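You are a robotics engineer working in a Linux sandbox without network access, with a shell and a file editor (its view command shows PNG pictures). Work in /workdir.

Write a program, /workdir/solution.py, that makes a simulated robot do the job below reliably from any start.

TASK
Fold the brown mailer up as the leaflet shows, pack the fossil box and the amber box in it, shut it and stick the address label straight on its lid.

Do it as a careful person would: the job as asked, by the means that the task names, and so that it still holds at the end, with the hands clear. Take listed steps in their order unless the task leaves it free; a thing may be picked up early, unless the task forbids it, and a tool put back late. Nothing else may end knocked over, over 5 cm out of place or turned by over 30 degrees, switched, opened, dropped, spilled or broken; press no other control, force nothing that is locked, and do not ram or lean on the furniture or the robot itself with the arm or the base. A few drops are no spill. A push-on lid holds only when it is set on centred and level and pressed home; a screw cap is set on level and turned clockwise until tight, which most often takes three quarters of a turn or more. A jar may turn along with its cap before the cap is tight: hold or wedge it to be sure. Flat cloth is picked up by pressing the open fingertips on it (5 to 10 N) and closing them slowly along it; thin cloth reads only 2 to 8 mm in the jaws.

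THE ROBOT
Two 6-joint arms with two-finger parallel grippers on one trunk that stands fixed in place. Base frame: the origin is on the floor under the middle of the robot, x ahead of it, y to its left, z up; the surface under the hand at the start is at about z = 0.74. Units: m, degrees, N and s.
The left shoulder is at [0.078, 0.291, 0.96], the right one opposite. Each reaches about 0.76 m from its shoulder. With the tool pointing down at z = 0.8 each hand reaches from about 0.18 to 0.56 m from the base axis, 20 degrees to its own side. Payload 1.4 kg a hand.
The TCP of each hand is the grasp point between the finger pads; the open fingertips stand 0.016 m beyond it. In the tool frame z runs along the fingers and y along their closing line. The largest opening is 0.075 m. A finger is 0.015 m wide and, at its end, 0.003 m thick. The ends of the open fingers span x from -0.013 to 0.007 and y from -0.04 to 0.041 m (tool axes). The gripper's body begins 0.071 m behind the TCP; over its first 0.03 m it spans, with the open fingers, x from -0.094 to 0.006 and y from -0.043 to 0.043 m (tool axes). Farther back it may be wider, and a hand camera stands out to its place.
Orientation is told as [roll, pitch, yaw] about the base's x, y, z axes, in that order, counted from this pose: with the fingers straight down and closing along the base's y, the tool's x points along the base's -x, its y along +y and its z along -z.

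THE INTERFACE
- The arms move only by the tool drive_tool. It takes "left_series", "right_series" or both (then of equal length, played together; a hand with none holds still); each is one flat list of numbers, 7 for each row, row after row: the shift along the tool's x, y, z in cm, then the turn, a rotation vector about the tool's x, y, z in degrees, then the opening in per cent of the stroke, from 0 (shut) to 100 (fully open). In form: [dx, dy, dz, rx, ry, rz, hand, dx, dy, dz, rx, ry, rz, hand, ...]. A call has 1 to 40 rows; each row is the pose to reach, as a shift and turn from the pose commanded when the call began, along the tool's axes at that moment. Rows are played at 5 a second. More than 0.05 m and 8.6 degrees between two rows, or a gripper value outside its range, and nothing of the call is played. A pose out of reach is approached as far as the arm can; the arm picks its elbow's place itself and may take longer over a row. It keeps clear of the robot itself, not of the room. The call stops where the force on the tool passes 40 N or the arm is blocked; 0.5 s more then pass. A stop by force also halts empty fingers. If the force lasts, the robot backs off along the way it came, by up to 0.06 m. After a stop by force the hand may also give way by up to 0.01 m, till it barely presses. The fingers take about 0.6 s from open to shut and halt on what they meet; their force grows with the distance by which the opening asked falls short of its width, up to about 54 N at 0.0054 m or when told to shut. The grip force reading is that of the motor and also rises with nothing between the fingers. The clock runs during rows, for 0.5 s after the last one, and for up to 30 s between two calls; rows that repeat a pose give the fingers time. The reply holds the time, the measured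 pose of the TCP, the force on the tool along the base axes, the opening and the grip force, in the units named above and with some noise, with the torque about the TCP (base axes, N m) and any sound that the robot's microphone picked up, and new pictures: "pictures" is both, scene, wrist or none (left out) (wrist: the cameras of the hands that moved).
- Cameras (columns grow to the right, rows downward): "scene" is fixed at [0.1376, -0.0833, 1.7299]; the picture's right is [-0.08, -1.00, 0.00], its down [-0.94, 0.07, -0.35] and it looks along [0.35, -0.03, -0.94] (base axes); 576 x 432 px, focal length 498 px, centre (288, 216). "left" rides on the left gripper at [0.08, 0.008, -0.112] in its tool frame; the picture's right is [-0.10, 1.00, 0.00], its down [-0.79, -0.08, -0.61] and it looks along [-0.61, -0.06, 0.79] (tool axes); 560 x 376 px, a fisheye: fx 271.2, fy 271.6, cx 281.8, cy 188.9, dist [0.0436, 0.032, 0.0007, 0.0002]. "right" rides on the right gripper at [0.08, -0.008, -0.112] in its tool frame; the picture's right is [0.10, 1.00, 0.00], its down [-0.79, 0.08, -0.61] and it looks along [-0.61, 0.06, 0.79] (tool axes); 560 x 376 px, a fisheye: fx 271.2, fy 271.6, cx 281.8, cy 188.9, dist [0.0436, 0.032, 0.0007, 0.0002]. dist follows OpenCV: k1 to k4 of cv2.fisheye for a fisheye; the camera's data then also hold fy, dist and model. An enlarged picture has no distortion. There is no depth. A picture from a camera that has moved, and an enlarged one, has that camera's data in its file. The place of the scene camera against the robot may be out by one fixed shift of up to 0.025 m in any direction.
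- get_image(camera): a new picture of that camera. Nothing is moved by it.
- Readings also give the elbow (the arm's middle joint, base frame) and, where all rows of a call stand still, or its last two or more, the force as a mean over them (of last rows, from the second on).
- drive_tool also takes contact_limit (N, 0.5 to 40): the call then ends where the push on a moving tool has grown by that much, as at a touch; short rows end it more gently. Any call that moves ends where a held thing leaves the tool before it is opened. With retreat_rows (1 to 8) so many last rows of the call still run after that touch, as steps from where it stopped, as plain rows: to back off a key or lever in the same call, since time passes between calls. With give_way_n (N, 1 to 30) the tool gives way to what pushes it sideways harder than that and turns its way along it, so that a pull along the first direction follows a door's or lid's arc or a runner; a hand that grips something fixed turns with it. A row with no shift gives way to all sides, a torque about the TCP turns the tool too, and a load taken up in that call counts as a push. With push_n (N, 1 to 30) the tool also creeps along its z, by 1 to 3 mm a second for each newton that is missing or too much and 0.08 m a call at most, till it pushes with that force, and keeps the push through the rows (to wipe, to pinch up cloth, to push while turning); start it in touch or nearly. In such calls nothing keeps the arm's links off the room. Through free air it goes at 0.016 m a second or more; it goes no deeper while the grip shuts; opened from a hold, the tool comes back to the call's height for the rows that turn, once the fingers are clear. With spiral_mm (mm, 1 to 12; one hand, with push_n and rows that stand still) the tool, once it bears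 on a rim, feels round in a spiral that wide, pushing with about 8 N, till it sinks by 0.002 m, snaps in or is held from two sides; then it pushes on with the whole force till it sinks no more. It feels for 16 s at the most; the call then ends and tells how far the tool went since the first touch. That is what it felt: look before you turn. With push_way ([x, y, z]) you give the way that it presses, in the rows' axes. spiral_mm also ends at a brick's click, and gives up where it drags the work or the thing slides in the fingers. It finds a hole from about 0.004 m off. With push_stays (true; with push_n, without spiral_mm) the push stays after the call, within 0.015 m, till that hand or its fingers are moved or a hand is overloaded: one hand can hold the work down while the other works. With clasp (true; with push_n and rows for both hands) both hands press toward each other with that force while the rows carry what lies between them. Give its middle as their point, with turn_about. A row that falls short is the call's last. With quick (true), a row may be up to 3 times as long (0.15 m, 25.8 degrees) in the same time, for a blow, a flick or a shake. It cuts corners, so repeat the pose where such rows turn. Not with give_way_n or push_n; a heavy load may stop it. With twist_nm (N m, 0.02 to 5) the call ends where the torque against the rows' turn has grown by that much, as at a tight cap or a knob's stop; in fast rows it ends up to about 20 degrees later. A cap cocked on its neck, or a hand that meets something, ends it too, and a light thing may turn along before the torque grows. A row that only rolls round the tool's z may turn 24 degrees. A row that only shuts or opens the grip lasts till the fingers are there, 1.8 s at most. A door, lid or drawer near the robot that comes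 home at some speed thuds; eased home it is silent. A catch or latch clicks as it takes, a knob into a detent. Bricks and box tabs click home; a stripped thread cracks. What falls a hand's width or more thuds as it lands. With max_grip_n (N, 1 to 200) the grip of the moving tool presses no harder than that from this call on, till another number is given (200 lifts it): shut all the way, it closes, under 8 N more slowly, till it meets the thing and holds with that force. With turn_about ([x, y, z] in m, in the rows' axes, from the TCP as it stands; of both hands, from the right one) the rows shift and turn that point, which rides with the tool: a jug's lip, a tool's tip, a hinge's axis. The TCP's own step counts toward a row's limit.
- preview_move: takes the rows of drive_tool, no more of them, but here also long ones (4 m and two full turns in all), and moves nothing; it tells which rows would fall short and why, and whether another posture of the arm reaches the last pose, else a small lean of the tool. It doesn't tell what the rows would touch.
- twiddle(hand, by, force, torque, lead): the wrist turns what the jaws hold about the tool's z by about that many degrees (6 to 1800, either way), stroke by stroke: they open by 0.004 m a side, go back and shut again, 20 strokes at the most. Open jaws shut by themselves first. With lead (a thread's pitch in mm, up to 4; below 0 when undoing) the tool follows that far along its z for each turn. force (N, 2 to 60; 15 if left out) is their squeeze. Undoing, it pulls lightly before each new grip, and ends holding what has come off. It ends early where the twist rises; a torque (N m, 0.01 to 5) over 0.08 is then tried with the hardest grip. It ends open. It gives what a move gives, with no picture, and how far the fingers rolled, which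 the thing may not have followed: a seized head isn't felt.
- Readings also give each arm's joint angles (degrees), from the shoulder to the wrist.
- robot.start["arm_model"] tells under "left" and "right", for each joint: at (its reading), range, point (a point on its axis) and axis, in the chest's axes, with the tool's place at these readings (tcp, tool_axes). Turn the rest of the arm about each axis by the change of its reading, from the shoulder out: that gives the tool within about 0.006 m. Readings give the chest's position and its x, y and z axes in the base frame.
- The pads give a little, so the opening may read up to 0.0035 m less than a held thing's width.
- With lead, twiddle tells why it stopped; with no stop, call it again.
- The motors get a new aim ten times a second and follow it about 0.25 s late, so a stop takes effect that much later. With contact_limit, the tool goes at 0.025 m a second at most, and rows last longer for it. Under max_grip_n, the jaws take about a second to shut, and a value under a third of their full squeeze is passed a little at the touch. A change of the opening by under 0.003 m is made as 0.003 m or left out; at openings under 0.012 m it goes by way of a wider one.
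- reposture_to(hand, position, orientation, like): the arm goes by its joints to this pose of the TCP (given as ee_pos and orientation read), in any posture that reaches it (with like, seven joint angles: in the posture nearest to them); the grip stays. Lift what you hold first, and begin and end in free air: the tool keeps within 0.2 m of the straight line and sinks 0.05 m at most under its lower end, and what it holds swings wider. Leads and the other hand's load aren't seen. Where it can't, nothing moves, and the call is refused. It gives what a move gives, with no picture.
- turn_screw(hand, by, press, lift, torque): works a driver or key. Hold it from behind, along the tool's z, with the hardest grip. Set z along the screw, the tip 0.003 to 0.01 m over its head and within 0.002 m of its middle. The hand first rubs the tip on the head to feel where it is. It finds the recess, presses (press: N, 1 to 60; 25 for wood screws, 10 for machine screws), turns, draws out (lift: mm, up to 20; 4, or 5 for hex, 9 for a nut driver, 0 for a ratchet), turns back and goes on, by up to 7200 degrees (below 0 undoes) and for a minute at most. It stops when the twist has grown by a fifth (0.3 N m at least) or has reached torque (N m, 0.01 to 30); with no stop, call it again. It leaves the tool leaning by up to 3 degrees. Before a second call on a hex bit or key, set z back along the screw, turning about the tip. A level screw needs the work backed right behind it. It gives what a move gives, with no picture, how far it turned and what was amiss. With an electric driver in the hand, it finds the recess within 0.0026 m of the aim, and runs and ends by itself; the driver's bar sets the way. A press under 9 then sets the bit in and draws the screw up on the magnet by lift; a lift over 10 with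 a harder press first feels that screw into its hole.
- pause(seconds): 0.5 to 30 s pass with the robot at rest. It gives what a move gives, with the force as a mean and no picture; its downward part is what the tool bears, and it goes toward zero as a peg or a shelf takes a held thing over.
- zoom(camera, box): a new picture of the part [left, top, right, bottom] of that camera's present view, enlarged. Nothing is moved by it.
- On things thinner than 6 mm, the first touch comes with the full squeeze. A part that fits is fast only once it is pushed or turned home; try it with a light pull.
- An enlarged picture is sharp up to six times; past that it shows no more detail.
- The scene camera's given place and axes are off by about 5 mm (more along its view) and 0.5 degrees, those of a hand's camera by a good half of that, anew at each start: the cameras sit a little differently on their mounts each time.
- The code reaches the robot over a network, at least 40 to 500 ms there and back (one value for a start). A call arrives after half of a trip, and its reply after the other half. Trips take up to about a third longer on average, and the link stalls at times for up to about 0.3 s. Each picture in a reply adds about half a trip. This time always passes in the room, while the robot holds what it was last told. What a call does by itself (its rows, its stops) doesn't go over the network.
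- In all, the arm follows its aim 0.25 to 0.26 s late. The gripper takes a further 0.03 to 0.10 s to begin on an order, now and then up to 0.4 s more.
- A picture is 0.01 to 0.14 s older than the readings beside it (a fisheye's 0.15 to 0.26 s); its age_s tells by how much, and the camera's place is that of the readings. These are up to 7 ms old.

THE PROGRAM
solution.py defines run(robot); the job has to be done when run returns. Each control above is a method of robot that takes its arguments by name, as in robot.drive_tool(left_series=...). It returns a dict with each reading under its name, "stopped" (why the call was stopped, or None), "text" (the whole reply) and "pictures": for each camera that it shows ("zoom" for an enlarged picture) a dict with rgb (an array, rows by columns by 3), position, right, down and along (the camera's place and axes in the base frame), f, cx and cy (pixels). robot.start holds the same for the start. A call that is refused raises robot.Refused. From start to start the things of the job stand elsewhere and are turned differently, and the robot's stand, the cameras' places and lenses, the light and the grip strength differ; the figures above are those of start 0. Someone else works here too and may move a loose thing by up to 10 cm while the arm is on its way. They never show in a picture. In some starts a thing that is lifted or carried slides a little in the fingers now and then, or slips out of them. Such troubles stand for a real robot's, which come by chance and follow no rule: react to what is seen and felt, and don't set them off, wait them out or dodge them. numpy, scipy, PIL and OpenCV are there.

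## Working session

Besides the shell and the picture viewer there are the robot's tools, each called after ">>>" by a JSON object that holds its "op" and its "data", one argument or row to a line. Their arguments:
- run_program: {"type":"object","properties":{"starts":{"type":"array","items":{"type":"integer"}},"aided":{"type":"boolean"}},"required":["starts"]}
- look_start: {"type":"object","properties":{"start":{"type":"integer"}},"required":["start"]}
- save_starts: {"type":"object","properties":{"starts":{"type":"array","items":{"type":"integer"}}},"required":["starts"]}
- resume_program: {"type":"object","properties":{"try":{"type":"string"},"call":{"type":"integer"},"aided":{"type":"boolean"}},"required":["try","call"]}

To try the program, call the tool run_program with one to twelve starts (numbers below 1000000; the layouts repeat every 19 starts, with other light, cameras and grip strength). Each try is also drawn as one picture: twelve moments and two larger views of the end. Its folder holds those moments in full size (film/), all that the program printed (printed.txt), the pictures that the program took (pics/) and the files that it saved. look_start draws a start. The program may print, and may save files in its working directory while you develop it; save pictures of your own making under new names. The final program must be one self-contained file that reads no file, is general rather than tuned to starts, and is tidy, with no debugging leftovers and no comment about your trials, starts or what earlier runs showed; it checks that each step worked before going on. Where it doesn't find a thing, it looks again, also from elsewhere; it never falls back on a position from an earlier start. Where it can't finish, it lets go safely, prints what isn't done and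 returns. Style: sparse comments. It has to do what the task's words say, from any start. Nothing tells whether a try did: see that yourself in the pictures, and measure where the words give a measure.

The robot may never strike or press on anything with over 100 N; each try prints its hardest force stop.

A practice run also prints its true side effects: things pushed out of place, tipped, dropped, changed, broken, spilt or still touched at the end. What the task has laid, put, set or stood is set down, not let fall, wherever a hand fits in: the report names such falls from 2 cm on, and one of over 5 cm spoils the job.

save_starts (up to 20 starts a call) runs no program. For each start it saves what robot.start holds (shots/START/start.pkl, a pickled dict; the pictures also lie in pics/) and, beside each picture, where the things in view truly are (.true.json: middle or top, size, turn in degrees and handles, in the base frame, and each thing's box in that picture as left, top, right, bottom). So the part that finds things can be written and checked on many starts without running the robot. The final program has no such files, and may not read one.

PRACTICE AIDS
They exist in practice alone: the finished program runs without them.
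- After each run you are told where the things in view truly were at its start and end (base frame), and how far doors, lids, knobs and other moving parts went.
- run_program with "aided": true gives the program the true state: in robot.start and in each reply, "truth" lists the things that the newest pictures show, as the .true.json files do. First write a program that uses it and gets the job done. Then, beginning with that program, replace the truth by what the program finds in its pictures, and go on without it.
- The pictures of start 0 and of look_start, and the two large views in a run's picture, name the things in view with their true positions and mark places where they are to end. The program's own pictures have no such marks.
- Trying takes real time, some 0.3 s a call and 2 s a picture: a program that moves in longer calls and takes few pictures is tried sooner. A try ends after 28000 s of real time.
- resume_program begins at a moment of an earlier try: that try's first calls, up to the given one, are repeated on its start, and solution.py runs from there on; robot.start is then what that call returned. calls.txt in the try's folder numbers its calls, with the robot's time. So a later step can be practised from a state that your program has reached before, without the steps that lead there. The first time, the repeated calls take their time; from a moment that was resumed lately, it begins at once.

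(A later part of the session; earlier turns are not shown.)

```bash
cd /workdir && cat job.py
```

```text
class Unfinished(Exception):
    """A part of the job could not be done."""
def table(*rows):
    T=np.array(rows,float);return lambda a:[np.interp(a,T[:,0],c) for c in T.T[1:]]
def sight(b,h,thing=None):
    if not(b.look(h,thing) or b.look(h,thing)):raise Trouble(f'the {thing or "mailer"} is not where it was')
def find_mailer(b):
    cam=b.picture('scene');score,x,y,yaw=spot_mailer(cam,b.scene(),b.ang,b.x[:2])
    if norm([x,y,2*yaw]-b.x[:3]*[1,1,2/rad(1)])>18 and score>.4:b.assume(0,[x,y,rad(yaw)],[5,5,.05])
    b.doubt(5);return b.survey()
def beside(h): return(GRID[...,0]>200)&(GRID[...,0]<720)&(abs(GRID[...,1]-h*215)<325)
def find(b,thing):
    """Looks for a thing with the scene camera, with the arms out of its way."""
    b.aside()
    for _ in range(3):
        score,x,y,yaw=spot_thing(b.picture('scene'),b.scene(),thing,beside(RIGHT if thing==LABEL else LEFT));b.expect_thing(x,y,rad(yaw),FOOT[thing])
        if score>.3 and b.survey(thing)>.4:return True
def holds_box(b): return b.A[LEFT].goal.g==0 and b.A[LEFT].w>38
def recover(b):
    """Takes the hands that hold nothing away and finds the mailer again."""
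    for h in HAND:
        if h not in b.holding:
            w=b.now(h).slack()
            with suppress(Trouble):b.move(h,[w,w if holds_box(b) else w.but(g=max(w.g,25))],hold=2)
            with suppress(Trouble):b.aside(h)
    b.doubt(4)
    if not(b.holding and b.survey()):b.holding.clear();b.aside();find_mailer(b)
def attempt(b,what,step,done=lambda:True,tries=3):
    """Does a step until its check holds."""
    for _ in range(tries):
        try:
            step()
            if done():return
        except Trouble as trouble:print(f'{what}: {trouble}');recover(b)
    raise Unfinished(what)
def look_round(b):
    b.aside();b.x[:3]=370,0,0;cam=b.picture('scene');_,x,y,yaw=spot_mailer(cam,b.scene(),b.ang,b.x[:2]);b.assume(0,[x,y,rad(yaw)],[25,25,.1])
    if not b.survey():raise Trouble('the mailer is not to be seen')
    stand=inv(b.M)@frame(Rz(np.clip(yaw,-10,10)),[np.clip(x,340,400),np.clip(y,-70,70),TABLE])
    for k,(p,o) in enumerate((((0,140,110),(-40,5,0)),((60,150,70),(-10,15,-20)))):
        views={h:W(h,p,o,75).moved(stand) for h in HAND};b.go({h:w if k else b.arc(h,w) for h,w in views.items()},free=.5)
        for h in HAND:
            if not k:b.check_mount(h)
            sight(b,h)
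    C=b.scene();spot=lambda found:frame(Rz(found[3]),[*found[1:3],TABLE]);one,two=(np.array(spot_thing(cam,C,n,beside(LEFT))[1:3]) for n in(FOSSIL,AMBER))
    tray=spot([0,*(one+two)/2,np.degrees(np.arctan2(*(one-two)[::-1]))]);feeder=spot(spot_thing(cam,C,LABEL,beside(RIGHT)));board=spot(spot_board(cam,C))@frame(Ry(15))
    b.obstacles=[block(tray,(-105,105),(-55,55),(-50,22)),block(feeder,(-14,105),(-60,60),(-50,75)),block(feeder,(-38,0),(-50,50),(70,78)),block(board,(0,200),(-210,210),(-50,330))];b.edge=spot_edge(cam,C)
def slide(b,goal,press=6):
    """Drags the mailer by a fingertip of each hand."""
    shift=lambda t:inv(b.M)@frame(Rv(UP*(b.x[2]+(goal[2]-b.x[2])*t)),[*(b.x[:2]+(goal[:2]-b.x[:2])*t),TABLE])
    spots=[((X,120),(yaw,pitch,roll)) for X in(-20,0,25) for yaw,pitch,roll in((-90,12,0),(-90,20,-12),(-60,25,0),(-45,40,0))]
    level=LID*('lid' in b.fixed)
    if level:spots=[((0,60),(0,pitch,-30)) for pitch in(0,25)]
    elif b.ang['back']<5:spots+=[((85,60),(-90,25,-12))]
    elif b.ang['back']>40:spots=[spot for spot in spots if spot[0][0]<0 and not spot[1][2]]
    worth=lambda h,p,o:ease(b,h,[W(h,[*p,level+z],o).moved(shift(t)) for z in(0,60) for t in(0,1)],b.obstacles)
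    grips={h:max(spots,key=lambda spot:worth(h,*spot)) for h in HAND};at=lambda h,z,F=0:W(h,[*grips[h][0],level+z],grips[h][1],F=(0,0,-F))
    b.go({h:b.arc(h,[at(h,110).but([-20,h*50,0]),at(h,50)]) for h in HAND})
    for h in HAND:sight(b,h)
    b.go({h:at(h,14) for h in HAND},free=1);b.go({h:at(h,2,press) for h in HAND},step=4);drag=.55*press
    for _ in range(4):
        local={h:b.tip(h) for h in HAND};paths={}
        for h in HAND:
            way=[at(h,2,press).but(p=[*local[h][:2],level+2]).moved(shift(t)) for t in np.linspace(0,1,5)];speed=np.gradient([w.p for w in way],axis=0)
            paths[h]=[w.but(F=w.F+drag*v/max(norm(v),2)) for w,v in zip(way,speed)]
        b.go(paths,step=12);drag=min(drag+.6,.8*press);one,two=(app(b.M,b.tip(h)) for h in HAND);heading=lambda v:np.arctan2(*-v[:2]*[1,-1])
        b.x[2]=heading(one-two)-heading(local[LEFT]-local[RIGHT]);b.x[:2]=((one+two)/2-Rv(UP*b.x[2])@(local[LEFT]+local[RIGHT])/2)[:2];b.doubt(7)
        seen=[b.look(h) for h in HAND]
        if not all(seen) or norm((goal-b.x[:3])*[1,1,120])<7 or max(norm((b.tip(h)-at(h,2).p)*[1,1.3,0]) for h in HAND)>28:break
    here={h:at(h,2).but(p=b.tip(h)) for h in HAND};b.go({h:[w.but(F=-UP*3),w.but(UP*15)] for h,w in here.items()});b.aside();b.doubt(3);find_mailer(b)
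def carry(b,h,goal):
    """Drags the mailer by its pinched front wall."""
    w=b.now(h);light=w.but(F=-UP*2);b.move(h,light);b.x[:3]=goal;b.move(h,light,step=12);b.move(h,w,hold=3);b.doubt(7);b.survey();b.look(h)
def comfort_here(b,steps): return comfort(b,steps,b.x[None,:3])[0]
def settle(b,steps,later=(),enough=20):
    """Brings the mailer to where the hands can do these steps."""
    for _ in range(4):
        if comfort_here(b,steps)>enough and(not later or comfort_here(b,later)>5):return
        standing='front' in b.fixed and 'lid' not in b.fixed
        if standing and not b.holding:take_front(b,max(HAND,key=lambda h:comfort_here(b,do(take_front,h))))
        goal=best_place(b,steps,later)[1];later=();enough=min(enough,14)
        if norm((goal-b.x[:3])*[1,1,120])<10:return
        if standing:carry(b,*b.holding,goal)
        else:slide(b,goal)
def make_room(b,steps,later=()): attempt(b,'moving the mailer',lambda:settle(b,steps,later))
def work(b,what,step,h,done=lambda:True,tries=3): attempt(b,what,lambda:(settle(b,do(step,h),enough=3),step(b,h)),done,tries)
def press_down(b,h,where,p,o,F,g,pull=(0,0),aside=0):
    if b.holding.get(h)==where:return
    at=lambda z,F=(0,0,0):W(h,[*p[:2],p[2]+z],o,g,0,F)
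    b.swing(h,[at(110).but([-50*aside,h*70*aside,0]),at(40)]);sight(b,h);b.move(h,at(17));b.move(h,at(2),step=6);b.move(h,at(0,[*pull,-F]));b.holding[h]=where
def lift_off(b,h,z):
    w=b.now(h).slack();b.move(h,[w.but(UP*4),w.but(UP*z)]);b.holding.pop(h,None)
class Flap:
    """A free edge of a panel, lifted to bend a crease of yield moment M; the creases in give bend along elastically."""
    def __init__(s,b,h,panel,point,normal,hinge,M,yaw,give={},held='base'):
        vars(s).update(b=b,h=h,panel=next(iter(named(LEFT,**{panel:0}))),p=np.array([*point,CARD/2]),n=np.array([*normal,0.]),hinge=hinge,M=M,yaw=yaw,give=give,held=held)
        s.way=-np.sign(s.n@Rz(yaw)[:,1]);s.g=30;s.off=np.zeros(3);s.flat=unit(s.n);s.before={k:b.angle(h,k) for k in give};s.note()
    def note(s): s.rest=max(s.b.angle(s.h,s.hinge),0);s.most=max(14,s.rest/.45+10)
    def measure(s,rest):
        s.b.expect(8,s.h,**{s.hinge:rest});s.b.look(s.h);s.b.survey();s.note()
    def load(s,a): return np.clip((a-s.rest)/(s.most-s.rest),0,1)
    def frame(s,a,more=0):
        T=fold(named(LEFT,**{s.hinge:a+more},**{k:s.before[k]+v*s.load(a) for k,v in s.give.items()}));return inv(T[s.held])@T[s.panel]
    def edge(s,a): return app(s.frame(a),s.p)+s.off
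    def lever(s,a,inset=0): return app(s.frame(a,1)-s.frame(a),s.p-inset*s.n)/rad(1)
    def finger(s,p,lean,pitch,F=(0,0,0)): return W(s.h,p,(s.yaw,pitch,s.way*lean),s.g,-s.way,np.array(F))
    def at(s,a,lean,pitch,inset=0,N=0,load=1):
        T=s.frame(a);F=-N*T[:3,:3]@s.n;v=s.lever(a,inset);F=F+T[:3,2]*(s.M*s.load(a)-F@v)/(T[:3,2]@v)
        return s.finger(app(T,s.p-inset*s.n)+s.off,lean,pitch,F*load+.2*N*UP)
    def flick(s,N,top,pitch,lean=8):
        """Catches the edge of a flat panel on a finger's pad and lifts it until it stays up a little."""
        b,h=s.b,s.h;e=s.p*[1,1,0];p=e+s.n*9;w=lambda p,F=(0,0,0):s.finger(p,lean,pitch,F)
        b.swing(h,[w(p+UP*90-s.n*30),w(p+UP*35)]);sight(b,h);b.move(h,w(p+UP*12),step=4,free=1);b.move(h,w(p-UP*2),step=3)
        b.move(h,[w(e-UP*2,-s.n*2),w(e-UP*2,-s.n*2-UP*3),w(e-UP*2,-s.n*N-UP*2)],step=2);s.off=(b.tip(h)*[1,h,1]-s.p)*[1,1,0]
        b.move(h,[s.at(0,lean,pitch,0,N).but(UP*2)]+[s.at(a,lean,pitch,0,N) for a in(7,14,top)],step=24)
        s.most,s.rest=top,.43*(top-10);back=s.rest+.2*(top-s.rest)
        b.move(h,[s.at(back,lean,pitch,0,2),s.at(back,lean,pitch,-14,0,0)],step=14);s.off*=0;s.measure(s.rest*.7)
    def loosen(s,height,*how):
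        for _ in range(4):
            if s.edge(s.rest)[2]>height:return
            s.flick(*how)
        raise Trouble('the edge does not come up')
    def lifting(s,a,N,tilt,depth):
        lean,pitch=tilt(a)[:2];v=s.lever(a);shut=s.g==0
        up=rad(np.clip(lean-18*shut+14,0,90-np.degrees(np.arctan2(-v@s.flat,v[2]))));d=UP*np.sin(up)-s.flat*np.cos(up)
        return s.finger(s.edge(a)-UP*depth-s.flat*(depth*np.tan(rad(lean))-shut*(3+.3*depth)),lean,pitch,d*max(N,s.M*s.load(a)/(d@v)))
    def under(s,N,tilt,top,depth=14,step=7):
        """Gets a finger under the raised edge and lifts it to the angle top."""
        b,h,a0=s.b,s.h,s.rest;beside=lambda z:s.finger(s.edge(s.rest)+s.flat*12+UP*z,*tilt(s.rest)[:2])
        if norm(b.now(h).p-beside(30).p)>70:b.swing(h,beside(70));sight(b,h)
        b.move(h,beside(28));sight(b,h);s.note();a0=s.rest;first=min(depth,s.edge(a0)[2]-7)
        b.move(h,beside(6),step=6,free=1);b.move(h,beside(-first),step=6);b.move(h,[s.lifting(a0,N*.6,tilt,first),s.lifting(a0,N,tilt,first)],step=4)
        b.move(h,[s.lifting(a0+(top-a0)*t,N,tilt,first+(depth-first)*t) for t in(.08,.2,.4,.6,.8,1)],step=step)
    def let_down(s,tilt,top,keep):
        s.most,s.rest=top,max(s.rest,keep*(top-10));s.b.move(s.h,[s.lifting(a,.3,tilt,14) for a in np.linspace(top,s.rest,4)[1:]],step=14)
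        s.b.move(s.h,s.b.now(s.h).slack().but(s.n*[16,16*s.h,0]))
def wing(b,h,hinge,yaw,give,held='base'): return Flap(b,h,'wing',(200.5,98.4),(.947,.321),hinge,320,yaw,give,held)
def crease_back(b,h):
    press_down(b,-h,'base',(0,-5,3),(-90,30,0),15,30,(3,-1));f=wing(b,h,'back',-64,dict(lid=13,wing=10));tilt=table((0,18,15),(50,15,35))
    f.loosen(12,4,32,12);f.under(1.5,tilt,58,step=14);f.let_down(tilt,58,.45);f.measure(f.rest)
def crease_front(b,h):
    press_down(b,-h,'front wall',(-65,15,3),(-90,14,0),15,0,(2,-1));f=wing(b,h,'front',-75,dict(back=33,lid=6,wing=6),'front');tilt=table((0,12,20),(45,12,35))
    f.under(1,tilt,41,18,14);b.wait(8);f.let_down(tilt,41,.5);lift_off(b,-h,60);b.expect(7,front=14);b.expect(5,back=b.ang['back']);b.look(-h);b.look(h);b.survey()
def hold_side(b,h): press_down(b,h,'side',(-15,186,3),(0,0,0),22,30)
def raise_back(b,h):
    hold_side(b,-h);f=wing(b,h,'back',-85,dict(lid=13,wing=10));f.g=0
    tilt=table((20,18,25,14),(55,18,43,14),(85,15,45,14),(100,15,45,42),(135,0,40,42));f.under(1.5,tilt,max(65,f.rest+8),step=14);f.give=dict(lid=9,wing=5);extra=0
    for angles in((80,88),(100,112),(124,134)):
        path=[f.at(a,*tilt(a)) for a in angles];b.move(h,[w.but(F=w.F+extra) for w in path],step=10);extra=.7*(b.force(h)-path[-1].F)*[1,1,0]
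    b.wait(25);f.most,f.rest=135,77
    b.move(h,[f.at(a,*tilt(a)) for a in np.linspace(135,f.rest,5)[1:]]+[f.at(f.rest-12,*tilt(f.rest)[:2],inset) for inset in(14,-25)],step=14)
    b.move(h,b.now(h).but([0,h*80,0]));b.expect(20,back=70);b.aside(h);b.survey()
def press_back(b,h):
    hold_side(b,-h);a0=b.ang['back'];tilt=table((60,-36,-50),(75,-24,-46),(100,-10,-40),(125,0,-25),(145,-5,-12))
    def at(a,F=0,off=0,down=0):
        T=fold({'back':a})['back'];return W(h,app(T,[101,66,-6-off]),(0,*tilt(a)),F=T[:3,2]*F-UP*down)
    way_in=lambda w:[w.but([-30,h*130,110]),w.but([12,h*90,70]),w.but([6,h*30,22]),w]
    b.swing(h,way_in(at(a0,0,9))[:2]);sight(b,h);b.move(h,way_in(at(a0,0,9))[2:],step=15,free=1)
    b.move(h,[at(a,7*(a-a0)/(135-a0)) for a in np.linspace(a0,133,7)],step=9);b.expect(5,back=138)
    for k in range(7):
        b.expect(5,back=max(138,b.ang['back']));b.expect(8,earBL=-8,earBR=-8);b.survey()
        if b.ang['back']>142.5:break
        b.move(h,at(138+k,7+k*.6,0,2+k*1.2),step=5,hold=5)
    b.wait(30);b.move(h,[at(a,7*(a-86)/54) for a in np.linspace(140,86,5)],step=12);b.move(h,way_in(at(81,0,9))[::-1],step=20)
    b.expect(8,back=86);b.expect(6,earBL=-5,earBR=-5);b.aside();b.survey()
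def raise_front(b,h):
    press_down(b,-h,'floor',(-3,50,3),(-90,38,0),20,42,(-3,0),1);f=Flap(b,h,'front',(-112.6,56),(-1,0),'front',320,-90)
    f.under(2,table((15,25,25),(55,22,35),(86,0,35)),86,18);grip=lambda z,pitch,g,F:W(h,(-54,58,z),(-90,pitch,0),g,0,F)
    b.move(h,[grip(40,36,6,(5.5,0,0)),grip(9,36,6,(5.5,0,-3))],step=8);b.move(h,grip(9,36,0,(0,0,-3)),hold=3);b.check_pinch(h)
    w=b.now(-h).slack();b.move(-h,[w.but(UP*5),w.but([0,-h*60,70]),w.but([0,-h*140,110])]);b.aside(-h)
    b.move(h,grip(3,30,0,(0,0,-20)),hold=10);b.holding[h]='front';b.fix(front=90);b.doubt(4);b.survey()
def take_front(b,h):
    if b.holding.get(h)=='front':return
    at=lambda z,g,F=0:W(h,(-55,47+(z-36)*.4,z),(-90,35,0),g,0,(0,0,-F))
    b.swing(h,[at(130,44).but([-20,0,0]),at(85,44)]);sight(b,h);b.move(h,at(36,44),step=12,free=1);b.move(h,at(36,0),hold=3);b.check_pinch(h)
    b.move(h,at(36,0,15),hold=3);b.holding[h]='front';b.doubt(4);b.survey()
def let_go(b,h):
    if h not in b.holding:return
    w=b.now(h).slack();b.move(h,[w,w.but([-6,0,3],g=36)],hold=2);b.move(h,w.but([-6,h*30,70],g=36),step=12);b.aside(h)
def turn_ear(b,h,ear,wall,tilt,r,height,top,M=100):
    """Sweeps an ear or a wing round past its place and lets it spring back; wall gives its carrier's angle meanwhile."""
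    parent,_,pivot,outline=PANELS[ear+'L'];X=np.sign(outline[0][0])*(54+height)
    def at(a,load=1,off=0):
        T=fold({**b.ang,parent:wall(a),ear+'L':a})[ear+'L'];return W(h,app(T,[X,pivot+r-min(a,60)/6,-3-off]),tilt(a),F=T[:3,2]*M*load/r)
    a0=b.angle(h,ear);first=lambda:at(a0,0,14);b.swing(h,[first().but([0,h*25,150]),first().but([0,h*25,60])],step=20);sight(b,h)
    b.move(h,[first().but([0,h*25,30]),first()],step=20);b.move(h,[at(a0,0)]+[at(a) for a in np.linspace(max(14,a0+10),top,8)],step=7);b.wait(8);rest=.6*(top-10)
    b.move(h,[at(a,load) for a,load in zip(np.linspace(top,rest,4)[1:],(.6,.3,0))]+[at(rest,0,10)],step=12)
    w=b.now(h);b.move(h,[w.but([-10,h*25,40]),w.but([-25,h*50,100])]);b.expect(30,h,**{ear:rest-5})
    if parent not in b.fixed:b.expect(8,**{parent:wall(top)})
    b.look(h);b.aside(h);b.survey()
def back_ear(b,h):
    free='back' not in b.fixed;wall=table((0,b.ang['back']),(14,88),(60,84 if free else 88),(125,75 if free else 84))
    turn_ear(b,h,'earB',lambda a:wall(a)[0],table((0,15,12,-45),(45,15,15,-45),(90,0,42,-40),(150,-10,46,-27)),39,22,150 if free else 145)
def front_ear(b,h): turn_ear(b,h,'earF',lambda a:88,lambda a:(-90,38,0),38,28,126)
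def nudge_back(b,h):
    at=lambda X,Y=106,Z=104,F=0:W(h,(X,Y,Z),(0,22,-35),F=(-F,0,0));X=86+120/np.tan(rad(b.ang['back']))
    b.swing(h,[at(0,200,120),at(X,175,110),at(X)]);b.move(h,at(54,F=1),step=10);b.move(h,at(90),step=10);b.move(h,[at(95,175,110),at(0,200,120)])
    b.expect(8,back=84);b.aside(h);b.survey()
def U(a): return np.array([0,np.cos(rad(a)),np.sin(rad(a))])
SIDE=np.array([-5,85.6,1.4]);SIDE_PITCH=27
def lift_side(b,h):
    f=Flap(b,h,'inner',(-5,207.2),(0,1),'top',80,5,dict(outer=10,inner=13));f.loosen(10,3,45,8);f.yaw=0;f.under(1,table((15,25,10),(57,10,SIDE_PITCH)),57,18)
    held=lambda outer,psi,M,g=0,r=38:W(h,SIDE+59.1*U(outer)+6.8*U(psi-8)+r*U(psi),(0,SIDE_PITCH,psi-90),g,0,U(outer+90)*M/59)
    b.move(h,held(10,80,70,6),step=8);b.move(h,held(10,80,70),hold=3);b.check_pinch(h)
    b.move(h,[held(16,82,190),held(35,90,190),held(55,97,200),held(70,101,210),held(80,104,230)],step=8);b.wait(3)
    b.move(h,[held(60,85,100),held(40,65,0),held(40,65,0,24),held(40,65,0,24,85)],step=12);b.move(h,b.now(h).but(U(-25)*[1,45*h,45]))
    b.expect(10,h,outer=40,top=20);b.expect(3,h,inner=1);b.look(h);b.survey()
def roll_side(b,h):
    """Stands the outer wall up and turns the inner wall over it with the open fingers."""
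    a0=b.angle(h,'outer');p0=b.angle(h,'top')+b.angle(h,'inner')
    def spot(outer,phi,r,off=0):
        top=min(phi-min(8,(phi-p0)/4),95);corner=SIDE+59.1*U(outer);return corner,corner+6.8*U(outer+top)+(r-6.8)*U(outer+phi)+(2.5+off)*U(outer+phi-90)
    def push(outer,phi,r,off=0):
        corner,p=spot(outer,phi,r,off);F=np.linalg.solve([np.cross([1,0,0],p-c)[1:] for c in(SIDE,corner)],[200*(outer-a0)/(90-a0),80*min(1,(phi-p0)/28)])
        return W(h,p,(0,SIDE_PITCH,-42),44,-1,[0,*F])
    def turn(phi,r,F):
        back=np.array([SIDE[0],87.2,35]);d=spot(90,phi,r)[1]-back;return W(h,back,(0,SIDE_PITCH,-np.degrees(np.arctan2(d[2],-d[1]))),norm(d),1,[0,*F])
    b.move(h,[push(a0,p0,70,25),push(a0,p0,22,14)],step=15,free=1)
    b.move(h,[push(a0,p0,22),push((a0+90)/2,p0+11,23),push(89,52,25),push(90,68,26),push(90,82,28)],step=7)
    b.move(h,[turn(95,28,(-3,-2.7)),turn(115,29,(-4,-3)),turn(135,30,(-4.5,-3)),turn(155,32,(-4.5,-3))],step=7)
def lock_side(b,h):
    """Pinches both walls and pushes the inner one down until its tabs click into the floor."""
    at=lambda z,g,F=(0,0,0),Y=82.2,roll=0:W(h,(SIDE[0],Y,z),(0,SIDE_PITCH,roll),g,0,F);b.clicks=0
    b.move(h,[at(30,24,(0,-3,-6),76,4),at(12,28,(0,-3,-11),74,4),at(12,28,(0,-3,0),74,4)],step=4);b.move(h,at(14,0,(0,0,0),82,4),hold=6)
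    b.move(h,at(14,0),max_grip_n=11,hold=3);b.move(h,at(12,0,(7,0,-26)),hold=10);b.move(h,at(7,0,(4,0,-20)),max_grip_n=200,hold=3)
    w=at(9,0);b.move(h,[w,w.but(UP*3,g=26)],hold=2);b.move(h,w.but([-25,0,75],g=26),step=12);b.aside(h)
def close_side(b,h): lift_side(b,h);roll_side(b,h);lock_side(b,h)
def side_steps(h): return [partial(step,h=h) for step in(back_ear,front_ear,close_side)]
def fold_side(b,h):
    name=HAND[h];make_room(b,side_steps(h))
    work(b,f'folding in the {name} back ear',back_ear,h,lambda:b.angle(h,'earB')>72)
    if b.ang['back']<82:work(b,'standing the back wall up',nudge_back,h,lambda:b.ang['back']>80)
    work(b,f'folding in the {name} front ear',front_ear,h,lambda:b.angle(h,'earF')>68)
    work(b,f'rolling the {name} side wall',close_side,h,lambda:b.clicks>0,1)
    b.fix(h,outer=89.6,top=82,inner=98,earF=90,earB=90,front=89.5,back=89);b.doubt(4);b.survey()
def box_grip(p,g=0,F=0,roll=0): return W(LEFT,p,(0,30,roll),g,0,(0,0,-F))
def in_mailer(b,thing): return(abs((inv(b.M)@b.place(thing))[:2,3])<(50,75)).all()
def take_box(b,thing):
    pick=lambda z,g,turn,roll:box_grip((-6,0,z),g,0,roll).moved(inv(b.M)@b.place(thing)@frame(Rz(turn)));width=SIZE[thing][1]
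    how=max(product((0,180),(0,-10,10,-20,20)),key=lambda how:min(ease(b,LEFT,[pick(z,72,*how) for z in(7,80)]),24)-abs(how[1])/2)
    b.swing(LEFT,pick(80,72,*how));sight(b,LEFT,thing);b.move(LEFT,pick(40,72,*how),free=1);sight(b,LEFT,thing)
    b.move(LEFT,pick(7,72,*how),step=12);b.move(LEFT,pick(7,0,*how),hold=4,max_grip_n=14);b.check_pinch(LEFT,width-6,width+4)
    b.move(LEFT,pick(25,0,*how),step=12);b.check_pinch(LEFT,width-6,width+4)
def put_box(b,width=50,Y=-28):
    held=partial(b.check_pinch,LEFT,width-6,width+4);at=lambda X,z,*grip:box_grip((X,Y,z),*grip)
    b.swing(LEFT,box_grip((-45,190,100)));held();b.move(LEFT,at(-20,90),free=1);held();sight(b,LEFT)
    b.move(LEFT,[at(-5,55),at(-3,14)],step=12);held();b.move(LEFT,at(-3,9,0,2),step=4,hold=2);b.move(LEFT,at(-3,9,width+5,1),hold=3,max_grip_n=200)
    b.move(LEFT,[box_grip(p,width+5) for p in((-5,Y*.85,40),(-25,Y*.7,90),(-45,190,110))],step=15)
def pack(b,thing,Y):
    def step():
        if not holds_box(b):
            if not find(b,thing):raise Trouble(f'the {thing} is not to be seen')
            if in_mailer(b,thing):return
            take_box(b,thing)
        put_box(b,SIZE[thing][1],Y)
    attempt(b,f'packing the {thing}',step,lambda:not find(b,thing) or in_mailer(b,thing),5)
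def fold_wing(b,h):
    take_front(b,-h);lid=table((0,0),(14,10),(60,8),(90,2),(160,-4))
    turn_ear(b,h,'wing',lambda a:lid(a)[0],table((0,15,12,-45),(45,15,15,-45),(90,0,42,-40),(160,-10,56,-27)),40,121,160,80)
def bend_tuck(b,h,top=76,lean=42):
    take_front(b,-h);upright=fold({'back':90})['tuck']
    def at(a,g=0,out=0,M=0):
        w=W(h,app(upright,[244+out*np.cos(rad(lean)),48+out*np.sin(rad(lean)),CARD/2]),(-90,lean,0),g)
        return w.moved(fold({**b.ang,'tuck':a})['tuck']@inv(upright)).but(F=(M/103,0,0))
    a0=b.ang['tuck'];b.swing(h,[at(a0,44,70).but([-40,h*70,0]),at(a0,44,50)]);sight(b,h);b.move(h,at(a0,44),step=12,free=1);b.move(h,at(a0),hold=3);b.check_pinch(h)
    b.move(h,[at(a,M=170) for a in np.linspace(max(a0,14),top,4)]);b.wait(6);rest=.6*(top-10)
    b.move(h,[at(rest),at(rest,30),at(rest,30,50)],step=15);b.expect(12,tuck=rest);b.expect(3,lid=0);b.look(h);b.aside(h);b.survey()
def shut(b,h,Y=24,r=31):
    """Takes the corner of lid and tuck flap between the fingers, leads the flap in, and presses the lid down."""
    def spots(lid,tuck):
        T=fold({**b.ang,'lid':lid,'tuck':tuck});return app(T['tuck'],[216+r,Y,0]),app(T['lid'],[216-r,Y,0])
    def hand(p,tilt,g,side,F):
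        w=W(h,p,(-90,25,0),g,side,F);R=Ry(-tilt)@w.R;return w.but(-2.5*R[:,2],R=R)
    def grip(lid):
        front,rear=spots(lid,118);d=rear-front;return hand((front+rear)/2,np.degrees(np.arctan2(d[2],d[0])),norm(d),0,(0,0,-3.5))
    press=lambda lid,tuck,tilt,g,F=(0,0,0),up=0:hand(spots(lid,tuck)[0]+UP*up,tilt,g,-1,F)
    home=lambda lid,tilt,g,F:hand(spots(lid,90)[1],tilt,g,1,(0,0,-F))
    a0=b.ang['tuck'];b.swing(h,[press(0,a0,0,66,up=35).but([-30,h*130,0]),press(0,a0,0,66,up=35)]);b.look(h);b.move(h,press(0,a0,0,66,up=10),step=15,free=1)
    b.move(h,[press(0,a0,0,66),press(8,(a0+76)/2,0,66,(0,0,-2.8)),press(10,76,-5,64,(.5,0,-5.3)),press(10,100,-15,56,(1,0,-5.5))],step=7)
    b.move(h,grip(12),step=7,hold=3);b.move(h,[grip(a) for a in(25,38,50,58,66)],step=7)
    b.move(h,[home(67,14,44,4.5),home(70,8,60,4.5),home(80,4,64,5),home(90,0,66,6)],step=7);b.move(h,home(90,0,66,14),hold=5)
    b.expect(10,lid=88);b.expect(3,tuck=88);b.aside(h);b.doubt(6);b.survey()
def slope(a): return np.array([-np.cos(rad(a)),0,np.sin(rad(a))])
LID=61;ADDRESS=frame(p=(3,-20,LID));BAR=np.array([-12.5,0,0]);BITE=14
def label_grip(O,tilt): return lambda p,g=0:P(p,Ry(tilt)@np.c_[[0,1,0],UP,[1,0,0]],g,-1).moved(O)
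def pinch_path(O,tilt):
    w=label_grip(O,tilt);at=lambda a:BAR+25*slope(a)-BITE*slope(tilt)
    peel=[w(BAR+[du,0,dz]+(25-BITE)*slope(tilt)) for du,dz in((1,12),(8,32),(16,56),(5,95))]
    return [w(at(0)+[-16,0,55],60),w(at(0)+[-16,0,-1],60)]+[w(at(tilt*k),60*(1-k)) for k in(0,.5,1)]+peel
def take_label(b):
    """Gets a finger under the label's free end, pinches it and peels it off."""
    if not find(b,LABEL):raise Trouble('the label is not to be seen')
    path=lambda tilt:pinch_path(inv(b.M)@b.place(LABEL),tilt);tilt=max(range(30,76,9),key=lambda t:ease(b,RIGHT,path(t),b.obstacles[1:2])-t*.4);b.swing(RIGHT,path(tilt)[0],free=1)
    for k in(1,2):sight(b,RIGHT,LABEL);b.move(RIGHT,path(tilt)[k],step=7,free=1)
    b.look(RIGHT,LABEL);b.move(RIGHT,path(tilt)[3:5],step=4,hold=3);b.move(RIGHT,path(tilt)[5:],step=10)
def hold_lid(b): press_down(b,LEFT,'lid',(32,68,LID),(0,0,-42),12,0)
def lay_label(b,tilt=48):
    """Lays the label down from its far end, and draws the finger out from under it."""
    hold_lid(b);grip=label_grip(ADDRESS,tilt);at=lambda far,middle,z=0:grip([37.5,0,z]+25*slope(tilt*far)+25*slope(tilt*middle)+(25-BITE)*slope(tilt))
    b.swing(RIGHT,at(1,1,60),free=1);b.look(RIGHT);b.move(RIGHT,at(1,1,12),step=8,free=1);b.look(RIGHT);b.move(RIGHT,[at(1,1),at(.5,.67),at(0,.33),at(0,0)],step=4)
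    w=at(0,0).but(g=14);b.move(RIGHT,w,hold=2);b.move(RIGHT,[w.but([-12,0,-3]),w.but([-28,0,0],F=(-3,0,0)),w.but([-40,0,25],F=(-3,0,0))],step=4);b.aside(RIGHT);b.aside(LEFT)
def label_on_lid(b):
    find_mailer(b);O=b.M@ADDRESS;b.expect_thing(*O[:2,3],b.x[2],O[2,3]);return b.survey(LABEL)>.4
def smooth_label(b):
    at=lambda u,z,F=0:W(RIGHT,(u,0,z),(0,20,0),40,0,(0,0,-F)).moved(ADDRESS);b.swing(RIGHT,at(25,50));sight(b,RIGHT)
    for u in(25,0,-25):b.move(RIGHT,[at(u,20),at(u,8)]);b.move(RIGHT,[at(u,0),at(u,0,5)],step=5,hold=2);lift_off(b,RIGHT,20)
    b.aside()
def do(step,*hands): return [partial(step,h=h) for h in hands]
def crease_steps(h): return do(crease_back,h)+do(crease_front,h)
def raise_steps(h): return do(raise_back,h)+do(press_back,h)
def handier(b,steps,later=lambda h:(),bias=0): return max(HAND,key=lambda h:best_place(b,steps(h),steps(h)+list(later(h)))[0]+bias*h)
def survey_table(b): attempt(b,'finding the mailer',lambda:look_round(b))
def crease_walls(b):
    h=handier(b,crease_steps,raise_steps);make_room(b,crease_steps(h),crease_steps(h)+raise_steps(h))
    work(b,'creasing the back wall',crease_back,h,lambda:b.ang['back']>14)
    work(b,'creasing the front wall',crease_front,h,lambda:b.ang['front']>11,4);b.aside()
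def stand_back(b):
    h=handier(b,raise_steps);make_room(b,raise_steps(h))
    work(b,'raising the back wall',raise_back,h,lambda:b.ang['back']>58)
    work(b,'setting the back wall',press_back,h,lambda:b.ang['back']>72)
def stand_front(b):
    both=lambda h:do(raise_front,h)+side_steps(-h);h=handier(b,lambda h:do(raise_front,h),both);make_room(b,do(raise_front,h),both(h))
    work(b,'raising the front wall',raise_front,h)
def first_side(b): fold_side(b,-next(iter(b.holding)))
def second_side(b):
    h,=b.holding;let_go(b,h);work(b,'holding the front wall',take_front,-h);fold_side(b,h)
def pack_boxes(b):
    make_room(b,[partial(put_box,Y=Y) for Y in(-28,31)])
    for h in HAND:let_go(b,h)
    b.doubt(4);b.survey();pack(b,FOSSIL,-28);fell_left=in_mailer(b,FOSSIL) and(inv(b.M)@b.place(FOSSIL))[1,3]>0;pack(b,AMBER,-35 if fell_left else 31);find_mailer(b)
def fold_lid(b):
    for h in(RIGHT,LEFT):
        let_go(b,h);work(b,'holding the front wall',take_front,-h);make_room(b,do(fold_wing,h))
        work(b,f'folding the {HAND[h]} wing',fold_wing,h,lambda:b.angle(h,'wing')>78)
    make_room(b,do(bend_tuck,LEFT)+do(shut,LEFT)+[lambda b:(b.holding.clear(),lay_label(b))])
    work(b,'bending the tuck flap',bend_tuck,LEFT,lambda:b.ang['tuck']>25)
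def shut_lid(b):
    let_go(b,RIGHT);b.doubt(4);b.survey();attempt(b,'shutting the lid',lambda:shut(b,LEFT),lambda:b.ang['lid']>86,1);b.fix(lid=91,tuck=88,wingL=92,wingR=92)
def label_lid(b):
    attempt(b,'sticking the label on',lambda:(settle(b,[lay_label],enough=8),take_label(b),lay_label(b)),lambda:label_on_lid(b),2)
    attempt(b,'pressing the label down',lambda:smooth_label(b))
STAGES=[survey_table,crease_walls,stand_back,stand_front,first_side,second_side,pack_boxes,fold_lid,shut_lid,label_lid]
def run(robot):
    b=Rig(robot)
    try:
        for stage in STAGES:stage(b)
    except(Unfinished,Trouble) as reason:
        print(f'Not done: {reason}, and what comes after it.');b.holding.clear()
        with suppress(Trouble):recover(b)
```

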